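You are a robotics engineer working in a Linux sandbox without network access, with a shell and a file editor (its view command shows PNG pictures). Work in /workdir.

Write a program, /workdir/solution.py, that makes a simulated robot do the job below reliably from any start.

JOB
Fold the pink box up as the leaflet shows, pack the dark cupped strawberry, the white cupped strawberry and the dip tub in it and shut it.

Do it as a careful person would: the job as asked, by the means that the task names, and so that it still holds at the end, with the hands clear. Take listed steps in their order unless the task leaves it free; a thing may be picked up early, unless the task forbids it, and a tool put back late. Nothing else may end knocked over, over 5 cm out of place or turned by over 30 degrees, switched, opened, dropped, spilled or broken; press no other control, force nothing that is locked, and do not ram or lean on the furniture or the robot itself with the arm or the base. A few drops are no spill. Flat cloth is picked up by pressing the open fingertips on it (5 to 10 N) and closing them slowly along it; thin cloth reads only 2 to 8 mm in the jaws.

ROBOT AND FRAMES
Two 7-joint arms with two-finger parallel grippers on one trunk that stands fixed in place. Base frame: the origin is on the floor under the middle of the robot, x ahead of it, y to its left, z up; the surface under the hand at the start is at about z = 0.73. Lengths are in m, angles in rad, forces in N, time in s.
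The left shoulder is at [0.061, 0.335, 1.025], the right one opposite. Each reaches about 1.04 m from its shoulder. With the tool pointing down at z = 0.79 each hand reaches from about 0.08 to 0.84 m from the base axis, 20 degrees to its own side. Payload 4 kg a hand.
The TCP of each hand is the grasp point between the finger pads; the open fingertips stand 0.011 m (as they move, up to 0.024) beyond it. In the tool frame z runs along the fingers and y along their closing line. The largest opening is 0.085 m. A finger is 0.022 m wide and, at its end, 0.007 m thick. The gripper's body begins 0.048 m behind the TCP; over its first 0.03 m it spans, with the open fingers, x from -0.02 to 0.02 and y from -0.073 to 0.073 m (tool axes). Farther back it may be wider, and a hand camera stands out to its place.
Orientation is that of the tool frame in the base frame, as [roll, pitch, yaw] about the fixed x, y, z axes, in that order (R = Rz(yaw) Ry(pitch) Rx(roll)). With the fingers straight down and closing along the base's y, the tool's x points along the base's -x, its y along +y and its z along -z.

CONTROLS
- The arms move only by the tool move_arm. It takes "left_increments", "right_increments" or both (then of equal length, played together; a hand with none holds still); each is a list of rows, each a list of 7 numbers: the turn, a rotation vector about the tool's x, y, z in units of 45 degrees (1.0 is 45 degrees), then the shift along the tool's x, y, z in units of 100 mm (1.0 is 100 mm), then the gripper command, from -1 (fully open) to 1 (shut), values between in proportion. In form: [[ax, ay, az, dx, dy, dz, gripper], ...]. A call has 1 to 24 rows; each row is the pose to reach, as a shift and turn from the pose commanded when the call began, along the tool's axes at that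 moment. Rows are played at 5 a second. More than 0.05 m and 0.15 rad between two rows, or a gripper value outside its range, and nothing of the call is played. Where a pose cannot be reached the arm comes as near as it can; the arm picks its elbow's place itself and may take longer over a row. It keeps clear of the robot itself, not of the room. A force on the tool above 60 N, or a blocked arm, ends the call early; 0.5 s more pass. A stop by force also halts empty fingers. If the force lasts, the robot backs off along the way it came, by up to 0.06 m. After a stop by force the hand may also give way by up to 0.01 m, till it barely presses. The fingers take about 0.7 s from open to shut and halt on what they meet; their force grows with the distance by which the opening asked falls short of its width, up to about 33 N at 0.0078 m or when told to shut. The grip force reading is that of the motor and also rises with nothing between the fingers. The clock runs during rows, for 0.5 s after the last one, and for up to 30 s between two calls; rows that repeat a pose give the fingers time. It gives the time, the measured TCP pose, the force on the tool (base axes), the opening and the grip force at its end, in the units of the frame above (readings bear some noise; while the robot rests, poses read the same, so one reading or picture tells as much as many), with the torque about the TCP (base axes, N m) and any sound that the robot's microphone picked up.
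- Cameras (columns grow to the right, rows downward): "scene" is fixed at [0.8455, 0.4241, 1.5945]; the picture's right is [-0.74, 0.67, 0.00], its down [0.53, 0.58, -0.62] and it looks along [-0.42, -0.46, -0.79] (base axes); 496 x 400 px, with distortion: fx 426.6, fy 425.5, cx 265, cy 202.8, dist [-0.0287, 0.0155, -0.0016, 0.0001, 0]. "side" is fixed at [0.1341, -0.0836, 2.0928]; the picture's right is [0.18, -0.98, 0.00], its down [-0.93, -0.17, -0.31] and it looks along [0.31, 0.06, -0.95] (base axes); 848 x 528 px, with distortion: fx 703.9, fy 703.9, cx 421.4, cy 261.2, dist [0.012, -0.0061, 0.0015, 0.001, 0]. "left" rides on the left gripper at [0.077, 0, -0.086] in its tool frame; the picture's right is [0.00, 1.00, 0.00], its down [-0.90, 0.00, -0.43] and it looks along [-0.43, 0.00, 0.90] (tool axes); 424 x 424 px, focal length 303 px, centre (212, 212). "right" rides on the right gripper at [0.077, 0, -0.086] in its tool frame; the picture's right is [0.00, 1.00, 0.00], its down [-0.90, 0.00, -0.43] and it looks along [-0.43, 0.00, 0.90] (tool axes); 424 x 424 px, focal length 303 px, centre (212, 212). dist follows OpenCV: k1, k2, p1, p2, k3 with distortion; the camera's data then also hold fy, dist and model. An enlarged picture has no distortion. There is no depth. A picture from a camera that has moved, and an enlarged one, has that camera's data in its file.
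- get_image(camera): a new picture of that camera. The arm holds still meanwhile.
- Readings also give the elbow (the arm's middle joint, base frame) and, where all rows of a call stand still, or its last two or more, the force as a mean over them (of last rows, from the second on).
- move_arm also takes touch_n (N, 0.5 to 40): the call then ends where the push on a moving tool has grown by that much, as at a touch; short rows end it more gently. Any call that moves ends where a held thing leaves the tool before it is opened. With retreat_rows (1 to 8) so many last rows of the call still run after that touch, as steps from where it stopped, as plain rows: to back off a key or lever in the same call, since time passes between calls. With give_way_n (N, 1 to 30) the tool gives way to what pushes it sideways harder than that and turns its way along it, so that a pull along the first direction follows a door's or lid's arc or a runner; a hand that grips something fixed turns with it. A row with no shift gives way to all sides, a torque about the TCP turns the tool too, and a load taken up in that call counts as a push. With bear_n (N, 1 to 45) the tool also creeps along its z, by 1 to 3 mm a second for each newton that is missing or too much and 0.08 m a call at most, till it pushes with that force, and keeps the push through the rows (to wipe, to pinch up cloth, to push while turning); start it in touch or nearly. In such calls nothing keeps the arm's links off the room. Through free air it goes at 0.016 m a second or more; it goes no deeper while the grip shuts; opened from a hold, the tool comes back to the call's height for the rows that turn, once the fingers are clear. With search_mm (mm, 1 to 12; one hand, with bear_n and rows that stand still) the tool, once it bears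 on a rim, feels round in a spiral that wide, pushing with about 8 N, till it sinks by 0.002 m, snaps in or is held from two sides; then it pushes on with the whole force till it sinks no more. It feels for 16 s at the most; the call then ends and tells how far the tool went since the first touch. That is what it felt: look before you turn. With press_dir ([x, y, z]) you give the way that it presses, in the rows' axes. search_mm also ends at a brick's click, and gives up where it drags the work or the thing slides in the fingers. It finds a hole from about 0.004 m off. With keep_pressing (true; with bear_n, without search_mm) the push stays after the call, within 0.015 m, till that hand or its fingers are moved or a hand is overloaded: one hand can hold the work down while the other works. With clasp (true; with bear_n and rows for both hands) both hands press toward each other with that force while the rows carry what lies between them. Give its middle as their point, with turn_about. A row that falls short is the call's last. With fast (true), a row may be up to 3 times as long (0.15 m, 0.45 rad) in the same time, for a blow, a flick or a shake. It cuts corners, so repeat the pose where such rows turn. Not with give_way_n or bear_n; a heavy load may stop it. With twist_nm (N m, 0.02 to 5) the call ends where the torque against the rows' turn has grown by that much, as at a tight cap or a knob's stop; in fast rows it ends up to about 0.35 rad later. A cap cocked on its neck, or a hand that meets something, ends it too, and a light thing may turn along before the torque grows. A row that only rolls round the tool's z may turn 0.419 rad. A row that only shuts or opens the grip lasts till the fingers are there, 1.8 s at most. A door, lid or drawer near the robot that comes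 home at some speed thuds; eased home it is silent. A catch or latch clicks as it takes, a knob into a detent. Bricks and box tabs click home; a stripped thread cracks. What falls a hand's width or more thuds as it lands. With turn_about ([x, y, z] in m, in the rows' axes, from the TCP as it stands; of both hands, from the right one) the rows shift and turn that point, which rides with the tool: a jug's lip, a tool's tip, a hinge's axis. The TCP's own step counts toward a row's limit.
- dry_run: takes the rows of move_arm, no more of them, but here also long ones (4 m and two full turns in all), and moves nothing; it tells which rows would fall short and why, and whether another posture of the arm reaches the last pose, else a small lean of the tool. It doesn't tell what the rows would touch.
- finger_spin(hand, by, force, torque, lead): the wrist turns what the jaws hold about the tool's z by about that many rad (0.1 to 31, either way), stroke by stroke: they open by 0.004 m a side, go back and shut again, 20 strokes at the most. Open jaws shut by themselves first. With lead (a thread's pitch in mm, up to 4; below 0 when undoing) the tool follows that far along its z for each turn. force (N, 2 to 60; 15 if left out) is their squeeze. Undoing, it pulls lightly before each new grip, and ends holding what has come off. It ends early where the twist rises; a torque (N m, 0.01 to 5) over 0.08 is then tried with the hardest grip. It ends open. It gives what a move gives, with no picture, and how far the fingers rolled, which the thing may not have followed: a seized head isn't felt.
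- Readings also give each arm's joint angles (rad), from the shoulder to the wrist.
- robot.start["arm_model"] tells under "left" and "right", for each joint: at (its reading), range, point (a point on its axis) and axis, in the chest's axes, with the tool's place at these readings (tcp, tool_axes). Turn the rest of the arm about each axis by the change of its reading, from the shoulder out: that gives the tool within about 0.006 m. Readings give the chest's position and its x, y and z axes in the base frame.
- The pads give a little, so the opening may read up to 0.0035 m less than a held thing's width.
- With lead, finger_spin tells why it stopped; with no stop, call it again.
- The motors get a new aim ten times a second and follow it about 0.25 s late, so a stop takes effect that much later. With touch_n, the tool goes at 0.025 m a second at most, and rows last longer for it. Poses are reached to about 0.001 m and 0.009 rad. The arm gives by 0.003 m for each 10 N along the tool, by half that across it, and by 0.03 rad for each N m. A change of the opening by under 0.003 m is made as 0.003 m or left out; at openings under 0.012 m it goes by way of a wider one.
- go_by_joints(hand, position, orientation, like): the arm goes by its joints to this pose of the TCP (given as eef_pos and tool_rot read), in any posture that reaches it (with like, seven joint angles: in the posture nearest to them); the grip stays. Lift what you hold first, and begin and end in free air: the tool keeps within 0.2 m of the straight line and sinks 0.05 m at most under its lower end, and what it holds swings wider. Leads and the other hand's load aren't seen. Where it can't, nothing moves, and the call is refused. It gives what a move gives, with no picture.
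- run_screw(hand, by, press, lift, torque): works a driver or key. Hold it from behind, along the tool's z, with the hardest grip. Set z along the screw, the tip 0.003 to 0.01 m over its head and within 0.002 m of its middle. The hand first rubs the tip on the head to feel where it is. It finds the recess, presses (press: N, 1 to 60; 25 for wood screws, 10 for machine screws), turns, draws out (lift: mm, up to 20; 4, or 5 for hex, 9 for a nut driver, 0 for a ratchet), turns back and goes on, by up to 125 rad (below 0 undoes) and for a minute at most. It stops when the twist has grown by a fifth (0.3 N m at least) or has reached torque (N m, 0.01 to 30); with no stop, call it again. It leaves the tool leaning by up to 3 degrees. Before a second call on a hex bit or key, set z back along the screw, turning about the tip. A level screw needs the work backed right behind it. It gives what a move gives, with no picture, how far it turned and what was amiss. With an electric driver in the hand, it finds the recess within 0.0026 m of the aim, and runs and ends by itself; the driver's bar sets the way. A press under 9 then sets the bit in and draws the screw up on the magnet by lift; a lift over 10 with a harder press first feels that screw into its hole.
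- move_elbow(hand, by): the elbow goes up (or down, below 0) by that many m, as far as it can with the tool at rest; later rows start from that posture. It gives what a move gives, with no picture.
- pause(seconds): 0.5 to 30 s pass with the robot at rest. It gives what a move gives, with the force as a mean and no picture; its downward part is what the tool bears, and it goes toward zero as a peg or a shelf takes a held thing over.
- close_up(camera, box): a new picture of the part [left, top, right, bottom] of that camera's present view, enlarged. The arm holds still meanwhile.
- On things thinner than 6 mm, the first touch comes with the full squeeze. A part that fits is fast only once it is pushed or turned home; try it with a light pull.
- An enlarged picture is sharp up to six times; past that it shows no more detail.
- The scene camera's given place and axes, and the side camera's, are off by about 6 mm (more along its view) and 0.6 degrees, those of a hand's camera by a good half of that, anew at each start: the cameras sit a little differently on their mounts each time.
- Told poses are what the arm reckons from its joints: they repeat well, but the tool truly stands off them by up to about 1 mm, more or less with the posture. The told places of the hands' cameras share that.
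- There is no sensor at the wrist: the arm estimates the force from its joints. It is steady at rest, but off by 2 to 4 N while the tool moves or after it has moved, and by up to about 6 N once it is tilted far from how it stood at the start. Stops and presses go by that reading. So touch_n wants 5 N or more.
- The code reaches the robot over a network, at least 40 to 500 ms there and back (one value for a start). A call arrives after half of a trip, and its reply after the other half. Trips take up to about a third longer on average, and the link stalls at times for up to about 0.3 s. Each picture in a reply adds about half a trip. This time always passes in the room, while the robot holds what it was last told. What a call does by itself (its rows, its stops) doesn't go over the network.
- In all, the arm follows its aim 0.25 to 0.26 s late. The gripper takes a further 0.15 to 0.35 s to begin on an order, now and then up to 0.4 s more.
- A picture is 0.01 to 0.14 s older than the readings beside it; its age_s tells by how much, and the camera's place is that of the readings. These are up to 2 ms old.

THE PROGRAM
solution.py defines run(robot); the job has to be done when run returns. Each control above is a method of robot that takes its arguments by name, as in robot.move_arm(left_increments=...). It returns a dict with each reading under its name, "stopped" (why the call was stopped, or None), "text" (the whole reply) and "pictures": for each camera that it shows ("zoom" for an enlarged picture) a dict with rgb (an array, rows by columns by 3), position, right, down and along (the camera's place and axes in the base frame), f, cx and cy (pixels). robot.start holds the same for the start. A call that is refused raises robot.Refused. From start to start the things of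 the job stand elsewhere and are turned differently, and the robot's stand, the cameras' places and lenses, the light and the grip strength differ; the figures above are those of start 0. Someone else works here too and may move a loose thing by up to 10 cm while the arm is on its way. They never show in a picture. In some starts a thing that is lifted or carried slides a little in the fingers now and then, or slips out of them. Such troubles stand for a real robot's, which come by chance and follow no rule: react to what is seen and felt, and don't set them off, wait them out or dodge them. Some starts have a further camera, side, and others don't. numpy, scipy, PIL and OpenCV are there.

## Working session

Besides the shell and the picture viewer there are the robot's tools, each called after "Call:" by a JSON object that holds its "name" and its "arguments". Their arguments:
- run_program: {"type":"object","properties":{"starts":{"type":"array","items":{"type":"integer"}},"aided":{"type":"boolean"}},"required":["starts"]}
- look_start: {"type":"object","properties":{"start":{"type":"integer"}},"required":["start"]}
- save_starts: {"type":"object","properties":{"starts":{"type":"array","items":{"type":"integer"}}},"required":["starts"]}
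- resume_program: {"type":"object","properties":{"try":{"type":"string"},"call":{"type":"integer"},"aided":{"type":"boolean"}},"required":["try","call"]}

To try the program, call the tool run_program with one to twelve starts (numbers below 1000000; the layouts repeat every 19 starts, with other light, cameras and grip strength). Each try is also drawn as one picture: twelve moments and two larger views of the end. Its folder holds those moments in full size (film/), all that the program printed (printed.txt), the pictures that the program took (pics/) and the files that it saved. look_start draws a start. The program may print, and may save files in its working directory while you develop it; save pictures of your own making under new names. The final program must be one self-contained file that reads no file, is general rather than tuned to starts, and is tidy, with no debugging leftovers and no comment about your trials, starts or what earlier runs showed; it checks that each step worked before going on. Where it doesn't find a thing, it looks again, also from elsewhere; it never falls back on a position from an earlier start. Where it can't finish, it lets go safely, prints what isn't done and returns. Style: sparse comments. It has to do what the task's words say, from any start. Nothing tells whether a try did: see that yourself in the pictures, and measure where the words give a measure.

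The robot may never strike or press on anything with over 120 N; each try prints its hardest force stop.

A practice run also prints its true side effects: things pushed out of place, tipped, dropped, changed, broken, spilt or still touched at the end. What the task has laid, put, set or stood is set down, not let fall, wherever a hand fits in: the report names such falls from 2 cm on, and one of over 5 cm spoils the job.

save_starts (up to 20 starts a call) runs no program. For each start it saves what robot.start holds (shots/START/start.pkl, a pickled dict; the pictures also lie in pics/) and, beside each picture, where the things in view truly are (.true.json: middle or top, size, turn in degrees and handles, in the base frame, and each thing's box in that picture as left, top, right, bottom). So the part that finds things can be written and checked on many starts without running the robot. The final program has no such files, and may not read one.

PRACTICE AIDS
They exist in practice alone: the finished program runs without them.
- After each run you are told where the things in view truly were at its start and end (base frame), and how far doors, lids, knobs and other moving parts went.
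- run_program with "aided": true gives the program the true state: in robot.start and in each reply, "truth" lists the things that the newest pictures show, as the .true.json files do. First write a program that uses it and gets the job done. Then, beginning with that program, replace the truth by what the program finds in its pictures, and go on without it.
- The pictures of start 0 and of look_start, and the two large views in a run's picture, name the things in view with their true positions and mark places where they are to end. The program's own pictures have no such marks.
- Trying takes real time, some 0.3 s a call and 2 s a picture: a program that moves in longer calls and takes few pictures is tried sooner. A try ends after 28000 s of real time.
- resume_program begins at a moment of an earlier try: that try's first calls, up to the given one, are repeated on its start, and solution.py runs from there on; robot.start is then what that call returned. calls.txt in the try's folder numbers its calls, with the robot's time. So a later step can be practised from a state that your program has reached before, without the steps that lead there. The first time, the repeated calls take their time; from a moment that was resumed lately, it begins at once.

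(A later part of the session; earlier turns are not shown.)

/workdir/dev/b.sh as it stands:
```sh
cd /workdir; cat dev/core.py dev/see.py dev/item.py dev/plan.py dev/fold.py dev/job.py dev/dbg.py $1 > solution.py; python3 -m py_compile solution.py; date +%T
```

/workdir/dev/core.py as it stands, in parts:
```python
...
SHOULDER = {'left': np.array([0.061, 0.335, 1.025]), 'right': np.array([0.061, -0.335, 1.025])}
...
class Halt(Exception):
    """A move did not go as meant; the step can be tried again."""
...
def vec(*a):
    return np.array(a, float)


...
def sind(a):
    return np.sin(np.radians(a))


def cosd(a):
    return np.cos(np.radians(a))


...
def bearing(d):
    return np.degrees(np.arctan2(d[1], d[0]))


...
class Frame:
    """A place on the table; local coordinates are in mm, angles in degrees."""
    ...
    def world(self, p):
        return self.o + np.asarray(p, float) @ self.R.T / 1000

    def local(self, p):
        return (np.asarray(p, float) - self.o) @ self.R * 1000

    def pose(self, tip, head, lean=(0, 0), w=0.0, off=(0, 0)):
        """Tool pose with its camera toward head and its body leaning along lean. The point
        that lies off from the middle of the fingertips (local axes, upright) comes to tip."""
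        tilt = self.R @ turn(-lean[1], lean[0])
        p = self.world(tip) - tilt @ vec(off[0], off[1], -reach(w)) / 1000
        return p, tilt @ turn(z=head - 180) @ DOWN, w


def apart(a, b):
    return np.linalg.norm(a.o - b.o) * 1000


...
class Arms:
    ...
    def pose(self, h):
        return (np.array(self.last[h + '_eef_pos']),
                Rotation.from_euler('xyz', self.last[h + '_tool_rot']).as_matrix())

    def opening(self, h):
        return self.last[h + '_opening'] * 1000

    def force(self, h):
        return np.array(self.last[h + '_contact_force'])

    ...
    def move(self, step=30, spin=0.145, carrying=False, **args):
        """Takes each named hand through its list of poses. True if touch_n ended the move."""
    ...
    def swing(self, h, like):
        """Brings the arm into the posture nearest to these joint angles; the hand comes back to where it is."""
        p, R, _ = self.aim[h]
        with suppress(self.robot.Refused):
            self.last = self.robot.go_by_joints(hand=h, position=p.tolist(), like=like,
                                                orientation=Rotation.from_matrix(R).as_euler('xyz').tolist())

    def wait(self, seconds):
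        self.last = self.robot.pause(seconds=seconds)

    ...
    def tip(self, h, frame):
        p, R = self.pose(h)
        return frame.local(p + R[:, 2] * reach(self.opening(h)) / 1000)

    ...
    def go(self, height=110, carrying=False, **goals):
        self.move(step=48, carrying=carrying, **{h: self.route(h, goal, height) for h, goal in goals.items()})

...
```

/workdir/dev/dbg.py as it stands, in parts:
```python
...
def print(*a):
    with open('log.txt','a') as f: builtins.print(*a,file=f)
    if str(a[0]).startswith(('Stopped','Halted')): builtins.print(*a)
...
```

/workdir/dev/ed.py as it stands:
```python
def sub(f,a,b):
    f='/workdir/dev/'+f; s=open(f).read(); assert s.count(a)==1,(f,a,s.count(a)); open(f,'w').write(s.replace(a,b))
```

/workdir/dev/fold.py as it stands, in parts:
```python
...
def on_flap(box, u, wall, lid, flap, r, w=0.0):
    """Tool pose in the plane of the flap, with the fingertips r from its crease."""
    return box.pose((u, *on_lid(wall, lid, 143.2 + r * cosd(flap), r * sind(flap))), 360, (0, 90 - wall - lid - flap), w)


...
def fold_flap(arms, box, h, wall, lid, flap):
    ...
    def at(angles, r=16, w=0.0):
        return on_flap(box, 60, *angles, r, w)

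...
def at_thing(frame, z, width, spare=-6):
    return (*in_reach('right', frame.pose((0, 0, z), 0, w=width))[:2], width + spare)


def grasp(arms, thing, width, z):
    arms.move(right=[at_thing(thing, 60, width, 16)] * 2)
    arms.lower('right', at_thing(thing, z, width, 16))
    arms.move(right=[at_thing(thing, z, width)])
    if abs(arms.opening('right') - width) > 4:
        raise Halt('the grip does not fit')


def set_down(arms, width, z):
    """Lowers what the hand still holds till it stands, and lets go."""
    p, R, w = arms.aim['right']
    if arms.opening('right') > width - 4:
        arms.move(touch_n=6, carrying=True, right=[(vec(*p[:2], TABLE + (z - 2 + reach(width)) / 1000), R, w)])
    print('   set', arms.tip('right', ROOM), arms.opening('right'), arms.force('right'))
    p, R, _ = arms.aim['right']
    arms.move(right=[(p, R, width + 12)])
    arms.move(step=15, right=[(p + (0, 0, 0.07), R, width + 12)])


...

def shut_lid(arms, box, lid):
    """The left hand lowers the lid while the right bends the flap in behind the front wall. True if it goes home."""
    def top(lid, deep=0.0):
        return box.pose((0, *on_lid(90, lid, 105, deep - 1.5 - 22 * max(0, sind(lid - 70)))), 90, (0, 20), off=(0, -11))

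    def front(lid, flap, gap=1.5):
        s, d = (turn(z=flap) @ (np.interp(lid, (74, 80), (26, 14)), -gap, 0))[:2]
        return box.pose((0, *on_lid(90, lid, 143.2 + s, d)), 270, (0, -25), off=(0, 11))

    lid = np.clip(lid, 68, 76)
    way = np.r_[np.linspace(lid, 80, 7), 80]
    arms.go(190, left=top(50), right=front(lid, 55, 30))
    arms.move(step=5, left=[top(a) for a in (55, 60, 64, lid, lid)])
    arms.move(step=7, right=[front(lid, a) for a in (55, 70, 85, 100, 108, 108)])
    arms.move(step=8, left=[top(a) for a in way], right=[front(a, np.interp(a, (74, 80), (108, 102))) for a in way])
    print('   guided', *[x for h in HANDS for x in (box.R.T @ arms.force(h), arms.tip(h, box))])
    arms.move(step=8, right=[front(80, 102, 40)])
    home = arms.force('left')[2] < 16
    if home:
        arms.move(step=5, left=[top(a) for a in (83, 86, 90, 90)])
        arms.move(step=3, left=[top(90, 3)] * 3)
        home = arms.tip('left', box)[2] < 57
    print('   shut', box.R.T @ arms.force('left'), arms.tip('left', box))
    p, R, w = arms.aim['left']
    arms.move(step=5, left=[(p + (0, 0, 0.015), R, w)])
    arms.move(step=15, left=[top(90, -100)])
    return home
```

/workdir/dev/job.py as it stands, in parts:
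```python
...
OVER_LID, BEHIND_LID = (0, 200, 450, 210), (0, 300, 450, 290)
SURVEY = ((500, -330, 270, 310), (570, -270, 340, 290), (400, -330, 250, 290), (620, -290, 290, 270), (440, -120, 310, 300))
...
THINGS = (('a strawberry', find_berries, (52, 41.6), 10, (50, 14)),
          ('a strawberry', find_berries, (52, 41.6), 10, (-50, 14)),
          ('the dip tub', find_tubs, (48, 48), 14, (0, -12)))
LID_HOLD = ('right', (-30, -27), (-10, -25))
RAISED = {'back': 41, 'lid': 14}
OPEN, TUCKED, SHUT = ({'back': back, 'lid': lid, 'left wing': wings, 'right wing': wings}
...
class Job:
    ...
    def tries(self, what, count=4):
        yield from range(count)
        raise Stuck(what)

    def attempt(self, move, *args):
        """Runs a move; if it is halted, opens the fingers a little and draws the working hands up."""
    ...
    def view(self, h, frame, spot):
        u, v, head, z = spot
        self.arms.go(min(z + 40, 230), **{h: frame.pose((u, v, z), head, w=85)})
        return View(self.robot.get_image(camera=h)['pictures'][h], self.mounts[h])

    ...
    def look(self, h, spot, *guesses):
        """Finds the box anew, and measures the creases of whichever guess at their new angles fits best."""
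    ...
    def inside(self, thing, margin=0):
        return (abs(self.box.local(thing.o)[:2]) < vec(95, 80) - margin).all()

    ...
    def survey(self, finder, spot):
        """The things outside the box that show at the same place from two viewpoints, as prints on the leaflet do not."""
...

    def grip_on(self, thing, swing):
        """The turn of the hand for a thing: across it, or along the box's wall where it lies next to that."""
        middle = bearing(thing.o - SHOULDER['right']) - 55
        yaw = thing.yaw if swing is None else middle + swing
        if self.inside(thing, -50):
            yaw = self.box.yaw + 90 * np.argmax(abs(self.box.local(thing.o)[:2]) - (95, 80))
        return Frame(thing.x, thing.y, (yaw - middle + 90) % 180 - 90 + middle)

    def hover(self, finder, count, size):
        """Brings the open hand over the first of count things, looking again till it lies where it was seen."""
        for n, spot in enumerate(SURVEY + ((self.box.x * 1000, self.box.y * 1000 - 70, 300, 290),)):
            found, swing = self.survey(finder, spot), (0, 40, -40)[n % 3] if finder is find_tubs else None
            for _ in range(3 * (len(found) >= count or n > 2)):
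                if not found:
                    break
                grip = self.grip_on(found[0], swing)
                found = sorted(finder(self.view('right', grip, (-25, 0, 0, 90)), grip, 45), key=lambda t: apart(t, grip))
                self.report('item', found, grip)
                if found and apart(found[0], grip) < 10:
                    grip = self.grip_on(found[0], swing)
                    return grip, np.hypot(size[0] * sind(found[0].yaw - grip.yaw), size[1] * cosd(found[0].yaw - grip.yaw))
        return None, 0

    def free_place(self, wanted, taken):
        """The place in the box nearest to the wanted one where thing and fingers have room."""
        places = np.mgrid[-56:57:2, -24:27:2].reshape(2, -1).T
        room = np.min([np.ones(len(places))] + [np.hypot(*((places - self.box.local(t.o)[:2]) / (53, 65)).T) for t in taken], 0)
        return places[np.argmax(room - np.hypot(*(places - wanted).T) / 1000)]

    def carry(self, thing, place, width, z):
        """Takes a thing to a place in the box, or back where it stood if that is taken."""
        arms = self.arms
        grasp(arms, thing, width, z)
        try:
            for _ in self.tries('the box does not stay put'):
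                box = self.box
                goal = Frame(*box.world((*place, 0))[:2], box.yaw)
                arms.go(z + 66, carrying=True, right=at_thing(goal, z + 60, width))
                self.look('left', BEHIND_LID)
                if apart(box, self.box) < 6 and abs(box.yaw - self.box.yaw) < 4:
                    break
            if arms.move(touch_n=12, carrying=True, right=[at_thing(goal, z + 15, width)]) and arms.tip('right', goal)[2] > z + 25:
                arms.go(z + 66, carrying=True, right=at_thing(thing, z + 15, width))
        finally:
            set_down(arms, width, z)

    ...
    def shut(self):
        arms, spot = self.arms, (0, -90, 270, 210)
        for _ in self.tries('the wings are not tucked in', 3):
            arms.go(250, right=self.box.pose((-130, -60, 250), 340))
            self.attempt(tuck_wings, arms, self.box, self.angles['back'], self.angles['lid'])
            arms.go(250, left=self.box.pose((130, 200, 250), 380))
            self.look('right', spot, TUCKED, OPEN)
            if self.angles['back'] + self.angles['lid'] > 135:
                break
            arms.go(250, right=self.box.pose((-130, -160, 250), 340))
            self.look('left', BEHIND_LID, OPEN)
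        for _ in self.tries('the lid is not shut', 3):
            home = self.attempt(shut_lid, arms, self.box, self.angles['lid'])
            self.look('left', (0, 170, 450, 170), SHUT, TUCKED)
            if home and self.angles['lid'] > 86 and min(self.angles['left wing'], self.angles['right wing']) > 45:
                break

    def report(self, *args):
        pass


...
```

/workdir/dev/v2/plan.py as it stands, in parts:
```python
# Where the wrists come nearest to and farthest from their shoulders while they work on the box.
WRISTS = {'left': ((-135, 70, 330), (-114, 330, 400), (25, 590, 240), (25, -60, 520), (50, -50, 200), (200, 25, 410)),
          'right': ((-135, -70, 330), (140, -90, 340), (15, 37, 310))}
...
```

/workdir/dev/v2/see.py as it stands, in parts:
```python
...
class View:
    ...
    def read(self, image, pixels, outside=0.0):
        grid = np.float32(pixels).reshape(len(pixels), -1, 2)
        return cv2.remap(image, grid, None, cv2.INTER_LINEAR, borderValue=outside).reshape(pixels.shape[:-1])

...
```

```bash
cd /workdir && python3 - <<'EOF'
import sys; sys.path.insert(0,'dev')
from ed import sub
sub('core.py','''    def force(self, h):''','''    def holds(self, h):
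        return self.opening(h) > self.aim[h][2] + 1

    def force(self, h):''')
sub('fold.py','''    if arms.opening('right') > width - 4:
''','''    if arms.holds('right'):
''')
sub('fold.py','on_flap(box, 60, *angles, r, w)','on_flap(box, -58, *angles, r, w)')
sub('plan.py',' (50, -50, 200),','')
sub('job.py',"LID_HOLD = ('right', (-30, -27), (-10, -25))\n","LID_HOLD = ('right', (26, -27), (10, -25))\nLEFT_ELBOW_OUT = [-0.8, 0.65, -1.3, 1.4, 0.6, 1.5, -2.0]\n")
sub('job.py',"""            arms.go(250, right=self.box.pose((-130, -60, 250), 340))
            self.attempt(tuck""","""            # The right wrist has to pass under the left upper arm.
            arms.swing('left', LEFT_ELBOW_OUT)
            arms.go(250, right=self.box.pose((-130, -60, 250), 340))
            self.attempt(tuck""")
s=open('dev/job.py').read()
a=s.index('    def grip_on'); b=s.index('    def free_place')
s=s[:a]+'''    def grip_on(self, thing, swing):
        """The turn of the hand for a thing: across it, or as the box's walls ask where it lies by or within them."""
        middle = bearing(thing.o - SHOULDER['right']) - 55
        yaw = thing.yaw if swing is None else middle + swing
        if self.inside(thing):
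            yaw = self.box.yaw
        elif self.inside(thing, -50):
            yaw = self.box.yaw + 90 * np.argmax(abs(self.box.local(thing.o)[:2]) - (95, 80))
        return Frame(thing.x, thing.y, (yaw - middle + 90) % 180 - 90 + middle)

    def hover(self, finder, size, thing, swing=None):
        """Brings the open hand over a thing, looking again till it lies where it was seen. Gives grip and width."""
        for _ in range(3):
            grip = self.grip_on(thing, swing)
            found = finder(self.view('right', grip, (-25, 0, 0, 90)), grip, 45)
            self.report('item', sorted(found, key=lambda t: apart(t, grip)), grip)
            if not found:
                break
            thing = min(found, key=lambda t: apart(t, grip))
            if apart(thing, grip) < 10:
                grip = self.grip_on(thing, swing)
                return grip, np.hypot(size[0] * sind(thing.yaw - grip.yaw), size[1] * cosd(thing.yaw - grip.yaw))
        return None

    def seek(self, finder, size, count):
        """Hovers over the first of count things that are still outside the box."""
        for n, spot in enumerate(SURVEY + ((self.box.x * 1000, self.box.y * 1000 - 70, 300, 290),)):
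            found = self.survey(finder, spot)
            if len(found) >= (count if n < 3 else 1):
                grip = self.hover(finder, size, found[0], (0, 40, -40)[n % 3] if finder is find_tubs else None)
                if grip:
                    return grip
        return None

'''+s[b:]
a=s.index('    def carry'); b=s.index('    def shut')
s=s[:a]+'''    def carry(self, thing, width, z, place):
        """Takes a thing to a place in the box, or back where it stood if that is taken."""
        arms = self.arms
        grasp(arms, thing, width, z)
        try:
            for _ in self.tries('the box does not stay put'):
                box = self.box
                goal = Frame(*box.world((*place, 0))[:2], box.yaw)
                arms.go(z + 66, carrying=True, right=at_thing(goal, z + 60, width))
                self.look('left', BEHIND_LID)
                if not arms.holds('right'):
                    raise Halt('the thing has slipped out of the fingers')
                if apart(box, self.box) < 6 and abs(box.yaw - self.box.yaw) < 4:
                    break
            touched = arms.move(touch_n=12, carrying=True, right=[at_thing(goal, z + 15, width)])
            if touched and arms.tip('right', goal)[2] > z + 25:
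                arms.go(z + 66, carrying=True, right=at_thing(thing, z + 15, width))
        finally:
            set_down(arms, width, z)

    def pack(self):
        contents = self.contents()
        for i, (name, finder, size, z, wanted) in enumerate(THINGS):
            before = contents
            for _ in self.tries(name + ' is not in the box'):
                place = self.free_place(wanted, before)
                grip = self.seek(finder, size, sum(t[1] is finder for t in THINGS[i:]))
                slipped = grip and self.attempt(self.carry, *grip, z, place) is None
                contents = self.contents()
                self.report('packed', [self.box.local(t.o)[:2] for t in contents])
                if len(contents) > max(len(before), i):
                    break
            # What has slipped into the box is set in its place, if the fingers have room there.
            new = max(contents, key=lambda t: min([apart(t, old) for old in before], default=0))
            grip = slipped and self.inside(new, vec(33, 52)) and self.hover(finder, size, new)
            if grip:
                self.attempt(self.carry, *grip, z, place)
                contents = self.contents()

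'''+s[b:]
open('dev/job.py','w').write(s)
EOF
sed -n '/def pack/,/def shut/p' dev/job.py
```

```text
    def pack(self):
        contents = self.contents()
        for i, (name, finder, size, z, wanted) in enumerate(THINGS):
            before = contents
            for _ in self.tries(name + ' is not in the box'):
                place = self.free_place(wanted, before)
                grip = self.seek(finder, size, sum(t[1] is finder for t in THINGS[i:]))
                slipped = grip and self.attempt(self.carry, *grip, z, place) is None
                contents = self.contents()
                self.report('packed', [self.box.local(t.o)[:2] for t in contents])
                if len(contents) > max(len(before), i):
                    break
            # What has slipped into the box is set in its place, if the fingers have room there.
            new = max(contents, key=lambda t: min([apart(t, old) for old in before], default=0))
            grip = slipped and self.inside(new, vec(33, 52)) and self.hover(finder, size, new)
            if grip:
                self.attempt(self.carry, *grip, z, place)
                contents = self.contents()

    def shut(self):
```

```bash
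cd /workdir && cat > dev/x.py <<'EOF'

_look=Job.look; CNT=[0]
def look_(self,h,spot,*g):
    r=_look(self,h,spot,*g)
    if sys._getframe(1).f_code.co_name=='carry':
        CNT[0]+=1
        if CNT[0]==1+int(abs(self.box.x*1e3))%3:
            p,R,w=self.arms.aim['right']; builtins.print('injected drop at carry',CNT[0])
            self.arms.move(right=[(p,R,w+22)]); self.arms.wait(1); self.arms.move(right=[(p,R,w)])
    return r
Job.look=look_
EOF
sh dev/b.sh dev/x.py
```

```text
09:01:15
```

Call:
{"name": "run_program", "arguments": {"starts": [2851,9508,9511,3802,9513,9516], "aided": true}}

```text
start 2851: the program ran to its end; ended at 656 s after 297 calls; force stops 0; side effects: order dark was dropped, not set down; order white was dropped, not set down; dark cupped strawberry was let fall 6 cm into its place; white cupped strawberry was let fall 6 cm into its place; picture: runs/087_start2851/film.png
truly, at the start (base frame, m): pink box middle [0.477, 0.069, 0.731], turned -11.0 degrees; dark cupped strawberry middle [0.386, -0.203, 0.752], turned 148.0 degrees; pink box inside top [0.477, 0.07, 0.733], turned -11.0 degrees; white cupped strawberry middle [0.445, -0.24, 0.752], turned 148.0 degrees; dip tub middle [0.505, -0.277, 0.749], turned 58.0 degrees; order tray middle [0.445, -0.24, 0.735], turned 58.0 degrees; pink box left side middle [0.363, 0.091, 0.731], turned to 0.0 degrees (shut 90.0, open 0.0); pink box front wall middle [0.457, -0.031, 0.731], turned to -0.0 degrees (shut 90.0, open 0.0); pink box back wall middle [0.496, 0.168, 0.731], turned to -0.0 degrees (shut 90.0, open 0.0); pink box wall top middle [0.452, -0.058, 0.731], turned to -0.0 degrees (shut 90.0, open 0.0); pink box left front ear middle [0.343,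 -0.009, 0.731], turned to -0.0 degrees (shut 90.0, open 0.0); pink box right side middle [0.591, 0.046, 0.731], turned to 0.0 degrees (shut 90.0, open 0.0); pink box left back ear middle [0.383, 0.19, 0.731], turned to 0.0 degrees (shut 90.0, open 0.0); pink box inner wall middle [0.446, -0.085, 0.731], turned to 0.0 degrees (shut 90.0, open 0.0); pink box right front ear middle [0.571, -0.055, 0.731], turned to -0.0 degrees (shut 90.0, open 0.0); pink box right back ear middle [0.61, 0.145, 0.731], turned to 0.0 degrees (shut 90.0, open 0.0)
truly, at the end (base frame, m): pink box middle [0.471, 0.063, 0.731], turned -12.0 degrees; dark cupped strawberry middle [0.514, 0.067, 0.751], turned -106.0 degrees; pink box inside top [0.472, 0.065, 0.733], turned -12.0 degrees; white cupped strawberry middle [0.418, 0.089, 0.751], turned -103.0 degrees; dip tub middle [0.46, 0.043, 0.748], turned 93.0 degrees; order tray middle [0.445, -0.24, 0.735], turned 58.0 degrees; pink box wall top middle [0.456, -0.009, 0.781], turned to 89.2 degrees (shut 90.0, open 0.0); pink box left back ear middle [0.424, 0.148, 0.755], turned to 90.6 degrees (shut 90.0, open 0.0); pink box front wall middle [0.455, -0.012, 0.756], turned to 89.4 degrees (shut 90.0, open 0.0); pink box right front ear middle [0.517, -0.022, 0.755], turned to 89.6 degrees (shut 90.0, open 0.0); pink box inner wall middle [0.457, -0.005, 0.756], turned to 90.0 degrees (shut 90.0, open 0.0); pink box lid flap middle [0.458, -0.002, 0.758], turned to 89.8 degrees (shut 90.0, open 0.0); pink box back wall middle [0.487, 0.138, 0.756], turned to 90.5 degrees (shut 90.0, open 0.0); pink box left front ear middle [0.396, 0.004, 0.755], turned to 89.6 degrees (shut 90.0, open 0.0); pink box right back ear middle [0.549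, 0.121, 0.755], turned to 91.3 degrees (shut 90.0, open 0.0); pink box left lid wing middle [0.386, 0.083, 0.76], turned to 88.1 degrees (shut 90.0, open 0.0)
truly, parts that move: pink box left side turns from 90 (shut) to 0 (open) degrees: 0 at the start, 0 to 160.5 on the way, 91.2 at the end; pink box front wall turns from 90 (shut) to 0 (open) degrees: -0 at the start, -0 to 90.6 on the way, 89.4 at the end; pink box back wall turns from 90 (shut) to 0 (open) degrees: -0 at the start, -0 to 90.5 on the way, 90.5 at the end; pink box wall top turns from 90 (shut) to 0 (open) degrees: -0 at the start, -0.3 to 98.3 on the way, 89.2 at the end; pink box left front ear turns from 90 (shut) to 0 (open) degrees: -0 at the start, -77 to 159.9 on the way, 89.6 at the end; pink box right side turns from 90 (shut) to 0 (open) degrees: 0 at the start, 0 to 160.3 on the way, 91.1 at the end; pink box left back ear turns from 90 (shut) to 0 (open) degrees: 0 at the start, -76.9 to 159.3 on the way, 90.6 at the end; pink box inner wall turns from 90 (shut) to 0 (open) degrees: 0 at the start, -0.7 to 109.6 on the way, 90 at the end
injected drop at carry 1
Halted: the thing has slipped out of the fingers
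injected drop at carry 2
Halted: the thing has slipped out of the fingers

start 9508: the program ran to its end; ended at 748 s after 302 calls; force stops 0; side effects: order white was dropped, not set down; white cupped strawberry was let fall 6 cm into its place; picture: runs/087_start9508/film.png
truly, at the start (base frame, m): pink box middle [0.468, 0.02, 0.731], turned -1.0 degrees; dark cupped strawberry middle [0.559, -0.22, 0.752], turned 45.0 degrees; pink box inside top [0.468, 0.022, 0.733], turned -1.0 degrees; white cupped strawberry middle [0.509, -0.269, 0.752], turned 45.0 degrees; dip tub middle [0.461, -0.319, 0.749], turned -45.0 degrees; order tray middle [0.51, -0.27, 0.735], turned -45.0 degrees; pink box left side middle [0.352, 0.021, 0.731], turned to -0.0 degrees (shut 90.0, open 0.0); pink box left back ear middle [0.353, 0.122, 0.731], turned to 0.0 degrees (shut 90.0, open 0.0); pink box left front ear middle [0.351, -0.081, 0.731], turned to -0.0 degrees (shut 90.0, open 0.0); pink box inner wall middle [0.466, -0.136, 0.731], turned to 0.0 degrees (shut 90.0, open 0.0); pink box back wall middle [0.469, 0.121, 0.731], turned to -0.0 degrees (shut 90.0, open 0.0); pink box front wall middle [0.467, -0.081, 0.731], turned to -0.0 degrees (shut 90.0, open 0.0); pink box wall top middle [0.467, -0.109, 0.731], turned to -0.0 degrees (shut 90.0, open 0.0); pink box left lid wing middle [0.364, 0.222, 0.731], turned to 0.0 degrees (shut 90.0, open 0.0); pink box lid middle [0.47, 0.217, 0.731], turned to 0.0 degrees (shut 90.0, open 0.0); pink box right side middle [0.584, 0.019, 0.731], turned to 0.0 degrees (shut 90.0, open 0.0)
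truly, at the end (base frame, m): pink box middle [0.47, 0.014, 0.731], turned -1.0 degrees; dark cupped strawberry middle [0.521, 0.028, 0.751], turned 89.0 degrees; pink box inside top [0.47, 0.016, 0.733], turned -1.0 degrees; white cupped strawberry middle [0.423, 0.03, 0.751], turned 82.0 degrees; dip tub middle [0.472, -0.002, 0.748], turned -33.0 degrees; order tray middle [0.51, -0.27, 0.735], turned -45.0 degrees; pink box wall top middle [0.469, -0.06, 0.78], turned to 92.3 degrees (shut 90.0, open 0.0); pink box front wall middle [0.469, -0.063, 0.756], turned to 89.4 degrees (shut 90.0, open 0.0); pink box left front ear middle [0.407, -0.059, 0.755], turned to 89.6 degrees (shut 90.0, open 0.0); pink box inner wall middle [0.469, -0.056, 0.756], turned to 86.8 degrees (shut 90.0, open 0.0); pink box lid flap middle [0.469, -0.053, 0.758], turned to 89.8 degrees (shut 90.0, open 0.0); pink box right front ear middle [0.531, -0.06, 0.755], turned to 89.6 degrees (shut 90.0, open 0.0); pink box lid middle [0.47, 0.018, 0.779], turned to 90.5 degrees (shut 90.0, open 0.0); pink box left lid wing middle [0.383, 0.017, 0.761], turned to 88.1 degrees (shut 90.0, open 0.0); pink box left side middle [0.379, 0.015, 0.756], turned to 91.0 degrees (shut 90.0, open 0.0); pink box right lid wing middle [0.558, 0.014, 0.761], turned to 88.1 degrees (shut 90.0, open 0.0)
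truly, parts that move: pink box left side turns from 90 (shut) to 0 (open) degrees: -0 at the start, -0 to 160.8 on the way, 91 at the end; pink box left back ear turns from 90 (shut) to 0 (open) degrees: 0 at the start, -77.8 to 160.6 on the way, 92.8 at the end; pink box left front ear turns from 90 (shut) to 0 (open) degrees: -0 at the start, -77.8 to 160.9 on the way, 89.6 at the end; pink box inner wall turns from 90 (shut) to 0 (open) degrees: 0 at the start, -1.6 to 109.8 on the way, 86.8 at the end; pink box back wall turns from 90 (shut) to 0 (open) degrees: -0 at the start, -0 to 90.6 on the way, 90.5 at the end; pink box front wall turns from 90 (shut) to 0 (open) degrees: -0 at the start, -0 to 90.5 on the way, 89.4 at the end; pink box wall top turns from 90 (shut) to 0 (open) degrees: -0 at the start, -0 to 98.1 on the way, 92.3 at the end; pink box left lid wing turns from 90 (shut) to 0 (open) degrees: 0 at the start, 0 to 110.5 on the way, 88.1 at the end
injected drop at carry 2
Halted: the thing has slipped out of the fingers

start 9511: the program ran to its end; ended at 735 s after 327 calls; force stops 0; side effects: order dip was dropped, not set down; dip tub was let fall 5 cm into its place; picture: runs/087_start9511/film.png
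truly, at the start (base frame, m): pink box middle [0.512, 0.109, 0.731], turned -2.0 degrees; dark cupped strawberry middle [0.663, -0.223, 0.752], turned -4.0 degrees; pink box inside top [0.513, 0.111, 0.733], turned -2.0 degrees; white cupped strawberry middle [0.593, -0.218, 0.752], turned -4.0 degrees; dip tub middle [0.523, -0.213, 0.749], turned -94.0 degrees; order tray middle [0.593, -0.218, 0.735], turned -94.0 degrees; pink box left side middle [0.396, 0.113, 0.731], turned to 0.0 degrees (shut 90.0, open 0.0); pink box inner wall middle [0.507, -0.047, 0.731], turned to 0.0 degrees (shut 90.0, open 0.0); pink box left back ear middle [0.4, 0.214, 0.731], turned to 0.0 degrees (shut 90.0, open 0.0); pink box back wall middle [0.516, 0.21, 0.731], turned to -0.0 degrees (shut 90.0, open 0.0); pink box wall top middle [0.508, -0.02, 0.731], turned to -0.0 degrees (shut 90.0, open 0.0); pink box left front ear middle [0.393, 0.011, 0.731], turned to -0.0 degrees (shut 90.0, open 0.0); pink box front wall middle [0.509, 0.008, 0.731], turned to -0.0 degrees (shut 90.0, open 0.0); pink box right side middle [0.629, 0.105, 0.731], turned to 0.0 degrees (shut 90.0, open 0.0); pink box left lid wing middle [0.414, 0.313, 0.731], turned to 0.0 degrees (shut 90.0, open 0.0); pink box right front ear middle [0.625, 0.003, 0.731], turned to -0.0 degrees (shut 90.0, open 0.0)
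truly, at the end (base frame, m): pink box middle [0.514, 0.099, 0.731], turned -3.0 degrees; dark cupped strawberry middle [0.563, 0.11, 0.751], turned 87.0 degrees; pink box inside top [0.514, 0.101, 0.733], turned -3.0 degrees; white cupped strawberry middle [0.465, 0.115, 0.751], turned 86.0 degrees; dip tub middle [0.513, 0.085, 0.748], turned -64.0 degrees; order tray middle [0.593, -0.218, 0.735], turned -94.0 degrees; pink box left back ear middle [0.454, 0.175, 0.755], turned to 90.0 degrees (shut 90.0, open 0.0); pink box back wall middle [0.518, 0.175, 0.756], turned to 90.5 degrees (shut 90.0, open 0.0); pink box right back ear middle [0.581, 0.169, 0.756], turned to 91.0 degrees (shut 90.0, open 0.0); pink box wall top middle [0.51, 0.026, 0.781], turned to 86.8 degrees (shut 90.0, open 0.0); pink box left lid wing middle [0.426, 0.105, 0.76], turned to 88.1 degrees (shut 90.0, open 0.0); pink box lid middle [0.514, 0.104, 0.779], turned to 91.0 degrees (shut 90.0, open 0.0); pink box left side middle [0.423, 0.103, 0.756], turned to 91.2 degrees (shut 90.0, open 0.0); pink box left front ear middle [0.449, 0.029, 0.755], turned to 89.6 degrees (shut 90.0, open 0.0); pink box front wall middle [0.51, 0.022, 0.756], turned to 89.4 degrees (shut 90.0, open 0.0); pink box inner wall middle [0.511, 0.029, 0.757], turned to 92.4 degrees (shut 90.0, open 0.0)
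truly, parts that move: pink box left side turns from 90 (shut) to 0 (open) degrees: 0 at the start, 0 to 161 on the way, 91.2 at the end; pink box inner wall turns from 90 (shut) to 0 (open) degrees: 0 at the start, -1.2 to 109 on the way, 92.4 at the end; pink box left back ear turns from 90 (shut) to 0 (open) degrees: 0 at the start, -78.4 to 156.2 on the way, 90 at the end; pink box back wall turns from 90 (shut) to 0 (open) degrees: -0 at the start, -0 to 90.5 on the way, 90.5 at the end; pink box wall top turns from 90 (shut) to 0 (open) degrees: -0 at the start, -1.2 to 97.5 on the way, 86.8 at the end; pink box left front ear turns from 90 (shut) to 0 (open) degrees: -0 at the start, -78.4 to 158.9 on the way, 89.6 at the end; pink box front wall turns from 90 (shut) to 0 (open) degrees: -0 at the start, -0 to 90.5 on the way, 89.4 at the end; pink box right side turns from 90 (shut) to 0 (open) degrees: 0 at the start, 0 to 160.4 on the way, 90.6 at the end
injected drop at carry 3
Halted: the thing has slipped out of the fingers

start 3802: the program ran to its end; ended at 767 s after 308 calls; force stops 0; side effects: dark cupped strawberry was let fall 4 cm into its place; picture: runs/087_start3802/film.png
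truly, at the start (base frame, m): pink box middle [0.351, 0.08, 0.731], turned 2.0 degrees; dark cupped strawberry middle [0.318, -0.324, 0.752], turned -175.0 degrees; pink box inside top [0.351, 0.082, 0.733], turned 2.0 degrees; white cupped strawberry middle [0.387, -0.318, 0.752], turned -175.0 degrees; dip tub middle [0.457, -0.312, 0.749], turned 95.0 degrees; order tray middle [0.387, -0.318, 0.735], turned 95.0 degrees; box leaflet middle [0.705, 0.013, 0.863], turned -79.0 degrees; pink box right front ear middle [0.471, -0.018, 0.731], turned to -0.0 degrees (shut 90.0, open 0.0); pink box right side middle [0.467, 0.084, 0.731], turned to 0.0 degrees (shut 90.0, open 0.0); pink box front wall middle [0.355, -0.021, 0.731], turned to -0.0 degrees (shut 90.0, open 0.0); pink box wall top middle [0.356, -0.049, 0.731], turned to -0.0 degrees (shut 90.0, open 0.0); pink box inner wall middle [0.357, -0.077, 0.731], turned to -0.0 degrees (shut 90.0, open 0.0); pink box right back ear middle [0.463, 0.185, 0.731], turned to 0.0 degrees (shut 90.0, open 0.0); pink box back wall middle [0.348, 0.181, 0.731], turned to -0.0 degrees (shut 90.0, open 0.0)
truly, at the end (base frame, m): pink box middle [0.376, 0.006, 0.731], turned -12.0 degrees; dark cupped strawberry middle [0.429, 0.027, 0.751], turned -108.0 degrees; pink box inside top [0.376, 0.008, 0.733], turned -12.0 degrees; white cupped strawberry middle [0.331, 0.032, 0.751], turned -104.0 degrees; dip tub middle [0.375, -0.004, 0.748], turned 95.0 degrees; order tray middle [0.387, -0.318, 0.735], turned 95.0 degrees; pink box wall top middle [0.361, -0.066, 0.78], turned to 93.6 degrees (shut 90.0, open 0.0); pink box right front ear middle [0.422, -0.078, 0.756], turned to 89.6 degrees (shut 90.0,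 open 0.0); pink box front wall middle [0.36, -0.069, 0.756], turned to 89.4 degrees (shut 90.0, open 0.0); pink box inner wall middle [0.362, -0.062, 0.756], turned to 85.5 degrees (shut 90.0, open 0.0); pink box lid flap middle [0.362, -0.059, 0.758], turned to 89.8 degrees (shut 90.0, open 0.0); pink box left front ear middle [0.301, -0.053, 0.755], turned to 89.6 degrees (shut 90.0, open 0.0); pink box right lid wing middle [0.462, -0.01, 0.761], turned to 87.9 degrees (shut 90.0, open 0.0); pink box right side middle [0.465, -0.012, 0.756], turned to 90.3 degrees (shut 90.0, open 0.0); pink box lid middle [0.377, 0.011, 0.779], turned to 90.5 degrees (shut 90.0, open 0.0); pink box left lid wing middle [0.291, 0.026, 0.761], turned to 88.1 degrees (shut 90.0, open 0.0)
truly, parts that move: pink box right front ear turns from 90 (shut) to 0 (open) degrees: -0 at the start, -77 to 159.7 on the way, 89.6 at the end; pink box right side turns from 90 (shut) to 0 (open) degrees: 0 at the start, 0 to 160.4 on the way, 90.3 at the end; pink box front wall turns from 90 (shut) to 0 (open) degrees: -0 at the start, -0 to 90.6 on the way, 89.4 at the end; pink box wall top turns from 90 (shut) to 0 (open) degrees: -0 at the start, -0 to 97.5 on the way, 93.6 at the end; pink box inner wall turns from 90 (shut) to 0 (open) degrees: -0 at the start, -1.6 to 109.1 on the way, 85.5 at the end; pink box right back ear turns from 90 (shut) to 0 (open) degrees: 0 at the start, -76.9 to 157.3 on the way, 90.4 at the end; pink box back wall turns from 90 (shut) to 0 (open) degrees: -0 at the start, -0 to 90.5 on the way, 90.5 at the end; pink box left front ear turns from 90 (shut) to 0 (open) degrees: -0 at the start, -77.8 to 160.6 on the way, 89.6 at the end
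injected drop at carry 1
Halted: the thing has slipped out of the fingers

start 9513: the program ran to its end; ended at 650 s after 288 calls; force stops 0; side effects: none; picture: runs/087_start9513/film.png
truly, at the start (base frame, m): pink box middle [0.445, -0.084, 0.731], turned -12.0 degrees; dark cupped strawberry middle [0.453, -0.358, 0.752], turned -9.0 degrees; pink box inside top [0.445, -0.082, 0.733], turned -12.0 degrees; white cupped strawberry middle [0.384, -0.347, 0.752], turned -9.0 degrees; dip tub middle [0.315, -0.336, 0.749], turned -99.0 degrees; pink box left side middle [0.332, -0.059, 0.731], turned to 0.0 degrees (shut 90.0, open 0.0); pink box left back ear middle [0.353, 0.039, 0.731], turned to 0.0 degrees (shut 90.0, open 0.0); order tray middle [0.384, -0.347, 0.735], turned -99.0 degrees; pink box back wall middle [0.467, 0.015, 0.731], turned to -0.0 degrees (shut 90.0, open 0.0); pink box left front ear middle [0.31, -0.159, 0.731], turned to -0.0 degrees (shut 90.0, open 0.0); pink box front wall middle [0.423, -0.183, 0.731], turned to -0.0 degrees (shut 90.0, open 0.0); pink box wall top middle [0.417, -0.21, 0.731], turned to -0.0 degrees (shut 90.0, open 0.0); pink box left lid wing middle [0.385, 0.135, 0.731], turned to 0.0 degrees (shut 90.0, open 0.0); pink box inner wall middle [0.411, -0.237, 0.731], turned to 0.0 degrees (shut 90.0, open 0.0); pink box right side middle [0.558, -0.109, 0.731], turned to 0.0 degrees (shut 90.0, open 0.0); pink box lid middle [0.487, 0.109, 0.731], turned to 0.0 degrees (shut 90.0, open 0.0)
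truly, at the end (base frame, m): pink box middle [0.428, -0.079, 0.731], turned -8.0 degrees; dark cupped strawberry middle [0.479, -0.07, 0.751], turned 81.0 degrees; white cupped strawberry middle [0.381, -0.056, 0.751], turned 80.0 degrees; dip tub middle [0.427, -0.089, 0.748], turned -51.0 degrees; pink box wall top middle [0.418, -0.152, 0.78], turned to 93.6 degrees (shut 90.0, open 0.0); order tray middle [0.384, -0.347, 0.735], turned -99.0 degrees; pink box front wall middle [0.417, -0.155, 0.756], turned to 89.4 degrees (shut 90.0, open 0.0); pink box inner wall middle [0.418, -0.148, 0.756], turned to 85.6 degrees (shut 90.0, open 0.0); pink box right front ear middle [0.479, -0.16, 0.756], turned to 89.6 degrees (shut 90.0, open 0.0); pink box lid flap middle [0.419, -0.145, 0.757], turned to 89.5 degrees (shut 90.0, open 0.0); pink box left front ear middle [0.356, -0.143, 0.755], turned to 89.6 degrees (shut 90.0, open 0.0); pink box lid middle [0.428, -0.074, 0.779], turned to 90.8 degrees (shut 90.0, open 0.0); pink box right lid wing middle [0.515, -0.089, 0.76], turned to 88.0 degrees (shut 90.0, open 0.0); pink box right side middle [0.518, -0.091, 0.756], turned to 90.8 degrees (shut 90.0, open 0.0); pink box left lid wing middle [0.341, -0.065, 0.76], turned to 88.0 degrees (shut 90.0, open 0.0); pink box left side middle [0.337, -0.066, 0.756], turned to 91.0 degrees (shut 90.0, open 0.0)
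truly, parts that move: pink box left side turns from 90 (shut) to 0 (open) degrees: 0 at the start, 0 to 160.2 on the way, 91 at the end; pink box left back ear turns from 90 (shut) to 0 (open) degrees: 0 at the start, -76.5 to 158.5 on the way, 91.1 at the end; pink box back wall turns from 90 (shut) to 0 (open) degrees: -0 at the start, -0 to 90.5 on the way, 90.5 at the end; pink box left front ear turns from 90 (shut) to 0 (open) degrees: -0 at the start, -76.5 to 160.7 on the way, 89.6 at the end; pink box front wall turns from 90 (shut) to 0 (open) degrees: -0 at the start, -0 to 90.5 on the way, 89.4 at the end; pink box wall top turns from 90 (shut) to 0 (open) degrees: -0 at the start, -0 to 98.3 on the way, 93.6 at the end; pink box left lid wing turns from 90 (shut) to 0 (open) degrees: 0 at the start, -0.2 to 109.1 on the way, 88 at the end; pink box inner wall turns from 90 (shut) to 0 (open) degrees: 0 at the start, -1.6 to 109.6 on the way, 85.6 at the end

start 9516: the program ran to its end; ended at 685 s after 290 calls; force stops 0; side effects: order white was dropped, not set down; white cupped strawberry was let fall 6 cm into its place; picture: runs/087_start9516/film.png
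truly, at the start (base frame, m): pink box middle [0.509, 0.064, 0.731], turned -12.0 degrees; dark cupped strawberry middle [0.442, -0.238, 0.752], turned 108.0 degrees; pink box inside top [0.509, 0.066, 0.733], turned -12.0 degrees; white cupped strawberry middle [0.464, -0.304, 0.752], turned 108.0 degrees; dip tub middle [0.487, -0.371, 0.749], turned 18.0 degrees; pink box left front ear middle [0.374, -0.012, 0.731], turned to -0.0 degrees (shut 90.0, open 0.0); pink box left side middle [0.395, 0.088, 0.731], turned to 0.0 degrees (shut 90.0, open 0.0); pink box front wall middle [0.488, -0.035, 0.731], turned to -0.0 degrees (shut 90.0, open 0.0); pink box wall top middle [0.482, -0.062, 0.731], turned to -0.0 degrees (shut 90.0, open 0.0); pink box inner wall middle [0.476, -0.089, 0.731], turned to -0.0 degrees (shut 90.0, open 0.0); order tray middle [0.465, -0.304, 0.735], turned 18.0 degrees; pink box left back ear middle [0.417, 0.187, 0.731], turned to 0.0 degrees (shut 90.0, open 0.0); pink box back wall middle [0.53, 0.163, 0.731], turned to -0.0 degrees (shut 90.0, open 0.0); pink box right front ear middle [0.601, -0.061, 0.731], turned to -0.0 degrees (shut 90.0, open 0.0); pink box right side middle [0.622, 0.039, 0.731], turned to 0.0 degrees (shut 90.0, open 0.0); pink box left lid wing middle [0.448, 0.282, 0.731], turned to 0.0 degrees (shut 90.0, open 0.0)
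truly, at the end (base frame, m): pink box middle [0.507, 0.056, 0.731], turned -11.0 degrees; dark cupped strawberry middle [0.56, 0.062, 0.751], turned 78.0 degrees; pink box inside top [0.508, 0.058, 0.733], turned -11.0 degrees; white cupped strawberry middle [0.466, 0.074, 0.751], turned 80.0 degrees; dip tub middle [0.508, 0.037, 0.748], turned 67.0 degrees; order tray middle [0.465, -0.304, 0.735], turned 18.0 degrees; pink box wall top middle [0.493, -0.016, 0.78], turned to 91.0 degrees (shut 90.0, open 0.0); pink box front wall middle [0.492, -0.019, 0.756], turned to 89.4 degrees (shut 90.0, open 0.0); pink box left back ear middle [0.459, 0.14, 0.755], turned to 91.5 degrees (shut 90.0, open 0.0); pink box inner wall middle [0.494, -0.012, 0.756], turned to 88.2 degrees (shut 90.0, open 0.0); pink box left front ear middle [0.432, -0.003, 0.755], turned to 89.6 degrees (shut 90.0, open 0.0); pink box lid flap middle [0.494, -0.009, 0.756], turned to 89.2 degrees (shut 90.0, open 0.0); pink box right front ear middle [0.554, -0.028, 0.755], turned to 89.6 degrees (shut 90.0, open 0.0); pink box back wall middle [0.522, 0.131, 0.756], turned to 90.5 degrees (shut 90.0, open 0.0); pink box left lid wing middle [0.422, 0.075, 0.76], turned to 88.0 degrees (shut 90.0, open 0.0); pink box left side middle [0.418, 0.074, 0.756], turned to 91.1 degrees (shut 90.0, open 0.0)
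truly, parts that move: pink box left front ear turns from 90 (shut) to 0 (open) degrees: -0 at the start, -78.6 to 160.3 on the way, 89.6 at the end; pink box left side turns from 90 (shut) to 0 (open) degrees: 0 at the start, 0 to 161 on the way, 91.1 at the end; pink box front wall turns from 90 (shut) to 0 (open) degrees: -0 at the start, -0 to 90.6 on the way, 89.4 at the end; pink box wall top turns from 90 (shut) to 0 (open) degrees: -0 at the start, -0 to 97.9 on the way, 91 at the end; pink box inner wall turns from 90 (shut) to 0 (open) degrees: -0 at the start, -1.5 to 108.3 on the way, 88.2 at the end; pink box left back ear turns from 90 (shut) to 0 (open) degrees: 0 at the start, -78.5 to 159.8 on the way, 91.5 at the end; pink box back wall turns from 90 (shut) to 0 (open) degrees: -0 at the start, -0 to 90.6 on the way, 90.5 at the end; pink box right front ear turns from 90 (shut) to 0 (open) degrees: -0 at the start, -76.4 to 158.7 on the way, 89.6 at the end
injected drop at carry 2
Halted: the thing has slipped out of the fingers
```

```bash
cd /workdir && python3 dev/clear.py 087 45; for d in runs/087*; do echo == $d; grep -E " set |Halted|item|packed|leant" $d/log.txt | cut -c1-130; done
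```

```text
087_start2851 raise_side 41 grip/grip t66 r3/3 | roll_front 22 grip/finger t281 r24/24 | fold_flap 31 fore/wrist t437 r24/24 | tuck_wings 28 upper/wrist t607 r9/12 | shut_lid 39 finger/finger t640 r2/8
087_start3802 raise_side 41 grip/grip t117 r2/3 | roll_front 23 grip/finger t363 r24/24 | raise_lid 35 fore/fore t447 r15/15 | fold_flap 32 fore/wrist t531 r24/24 | shut_lid 39 finger/finger t745 r9/10
087_start9508 raise_side 40 grip/grip t100 r3/3 | roll_front 24 grip/finger t342 r24/24 | fold_flap 31 fore/wrist t510 r24/24 | shut_lid 39 finger/finger t728 r2/8
087_start9511 raise_side 40 grip/grip t134 r2/3 | roll_front 24 grip/finger t347 r24/24 | fold_flap 29 fore/wrist t501 r24/24 | tuck_wings 33 upper/wrist t687 r9/12 | shut_lid 39 finger/finger t718 r2/8
087_start9513 find_blank 11 cam/finger t13 r2/11 | raise_side 39 grip/grip t121 r2/3 | roll_front 24 grip/finger t298 r24/24 | fold_flap 30 fore/wrist t450 r24/24 | shut_lid 39 finger/finger t632 r2/8
087_start9516 raise_side 41 grip/grip t70 r3/3 | roll_front 23 grip/finger t301 r24/24 | fold_flap 31 fore/wrist t471 r1/10 | tuck_wings 22 upper/wrist t634 r11/12 | shut_lid 39 finger/finger t667 r2/8
== runs/087_start2851
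490 v34 item dark cupped strawberry err [ 0.5 -0.9] 2 step 1.0
   set [526.3  73.3  69.4] 36.0 [-1.2  0.4 -0.4]
Halted: the thing has slipped out of the fingers
521 v36 packed [array([40. , 11.1])]
525 v37 item none
534 v40 item white cupped strawberry err [-1.  0.] 0 step 0.0
   set [428.2  92.3  69. ] 36.0 [0.3 0.1 0.1]
Halted: the thing has slipped out of the fingers
561 v42 packed [array([40. , 11.1]), array([-54. ,  10.1])]
565 v43 item none
573 v46 item dip tub err [0.7 0.7] -16 step 0.0
   set [465.   49.4  13. ] 47.5 [-0.5  0.7  1.3]
594 v48 packed [array([40. , 11.1]), array([-54. ,  10.1]), array([ -7., -22.])]
== runs/087_start3802
589 v37 item dark cupped strawberry err [-0.1 -1. ] 3 step 0.0
   set [431.2  15.5  69.9] 35.2 [ 1.3  0.8 -0.2]
Halted: the thing has slipped out of the fingers
620 v39 packed [array([47. , 30.2])]
632 v42 item white cupped strawberry err [-0.3 -2. ] 3 step 0.0
   set [333.6  36.4   9.5] 40.4 [-0.3  0.3  1.6]
658 v44 packed [array([46.9, 30.2]), array([-49.2,  16. ])]
672 v48 item dip tub err [-0.6 -1.2] -16 step 1.0
   set [377.2  -0.2  13.5] 47.6 [-0.1  0.8  3.4]
697 v50 packed [array([47.8, 30. ]), array([-49.1,  16. ]), array([  1., -11.])]
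== runs/087_start9508
568 v35 item dark cupped strawberry err [ 0.7 -0.7] 1 step 0.0
   set [521.3  33.2   9.6] 41.300000000000004 [ 1.3 -0.1  1.2]
592 v37 packed [array([50., 13.])]
605 v40 item white cupped strawberry err [-2.   0.1] 4 step 2.0
   set [421.2  34.3  69.1] 35.7 [ 1.6 -2.   0.3]
Halted: the thing has slipped out of the fingers
634 v42 packed [array([50., 13.]), array([-47. ,  13.9])]
639 v43 item none
654 v47 item dip tub err [0. 0.] -58 step 0.0
   set [473.2   3.7  12.9] 47.300000000000004 [ 1.9 -0.9  2.7]
678 v49 packed [array([50., 13.]), array([-47. ,  13.9]), array([  2., -16.])]
== runs/087_start9511
563 v38 item dark cupped strawberry err [-1.  -0.1] 0 step 1.0
   set [565.4 119.4   9.4] 41.2 [0.1 0.6 0.7]
584 v40 packed [array([49., 12.])]
595 v43 item white cupped strawberry err [ 1.  -0.2] 1 step 2.0
   set [465.  125.4  10.3] 41.2 [ 0.1 -0.2  2.5]
616 v45 packed [array([49., 12.]), array([-49. ,  12.1])]
625 v48 item dip tub err [-0.6  0.8] -36 step 0.0
   set [513.2  93.9  74.2] 42.0 [0.  1.7 0.2]
Halted: the thing has slipped out of the fingers
649 v50 packed [array([49., 12.]), array([-49. ,  12.1]), array([ -1., -16.])]
654 v51 item dip tub err [-0.5  0.5] -28 step 1.4
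   set [513.2  94.5  15. ] 47.7 [ 0.4 -0.3  1.6]
== runs/087_start9513
501 v35 item dark cupped strawberry err [-0.1  0.8] 0 step 1.0
   set [481.  -60.8   9.5] 40.4 [-1.2 -1.7  1.5]
523 v37 packed [array([50., 13.])]
534 v40 item white cupped strawberry err [0.7 1.1] 2 step 0.0
   set [382.3 -45.8   8.9] 40.4 [-1.1 -3.8  3.6]
556 v42 packed [array([50., 13.]), array([-49.,  14.])]
565 v45 item dip tub err [2.  0.1] -46 step 1.0
   set [428.5 -78.9  14.3] 48.0 [-1.8 -1.7  1. ]
586 v47 packed [array([50., 13.]), array([-50.,  15.]), array([  1., -11.])]
== runs/087_start9516
519 v34 item dark cupped strawberry err [-1.  -0.7] 2 step 1.0
   set [561.   69.   11.4] 40.800000000000004 [-0.5  0.3  2.8]
542 v36 packed [array([50., 14.])]
556 v39 item white cupped strawberry err [-1.9  0.8] 4 step 1.4
   set [463.3  89.8  68.9] 36.0 [ 0.4 -1.   0.6]
Halted: the thing has slipped out of the fingers
584 v41 packed [array([50., 14.]), array([-43.9,   8. ])]
588 v42 item none
597 v45 item dip tub err [ 0.5 -0.9] 12 step 1.0
   set [509.   45.3  12.5] 47.199999999999996 [-1.2  0.5  2.4]
620 v47 packed [array([50., 14.]), array([-44.,   9.]), array([  4., -20.])]
```

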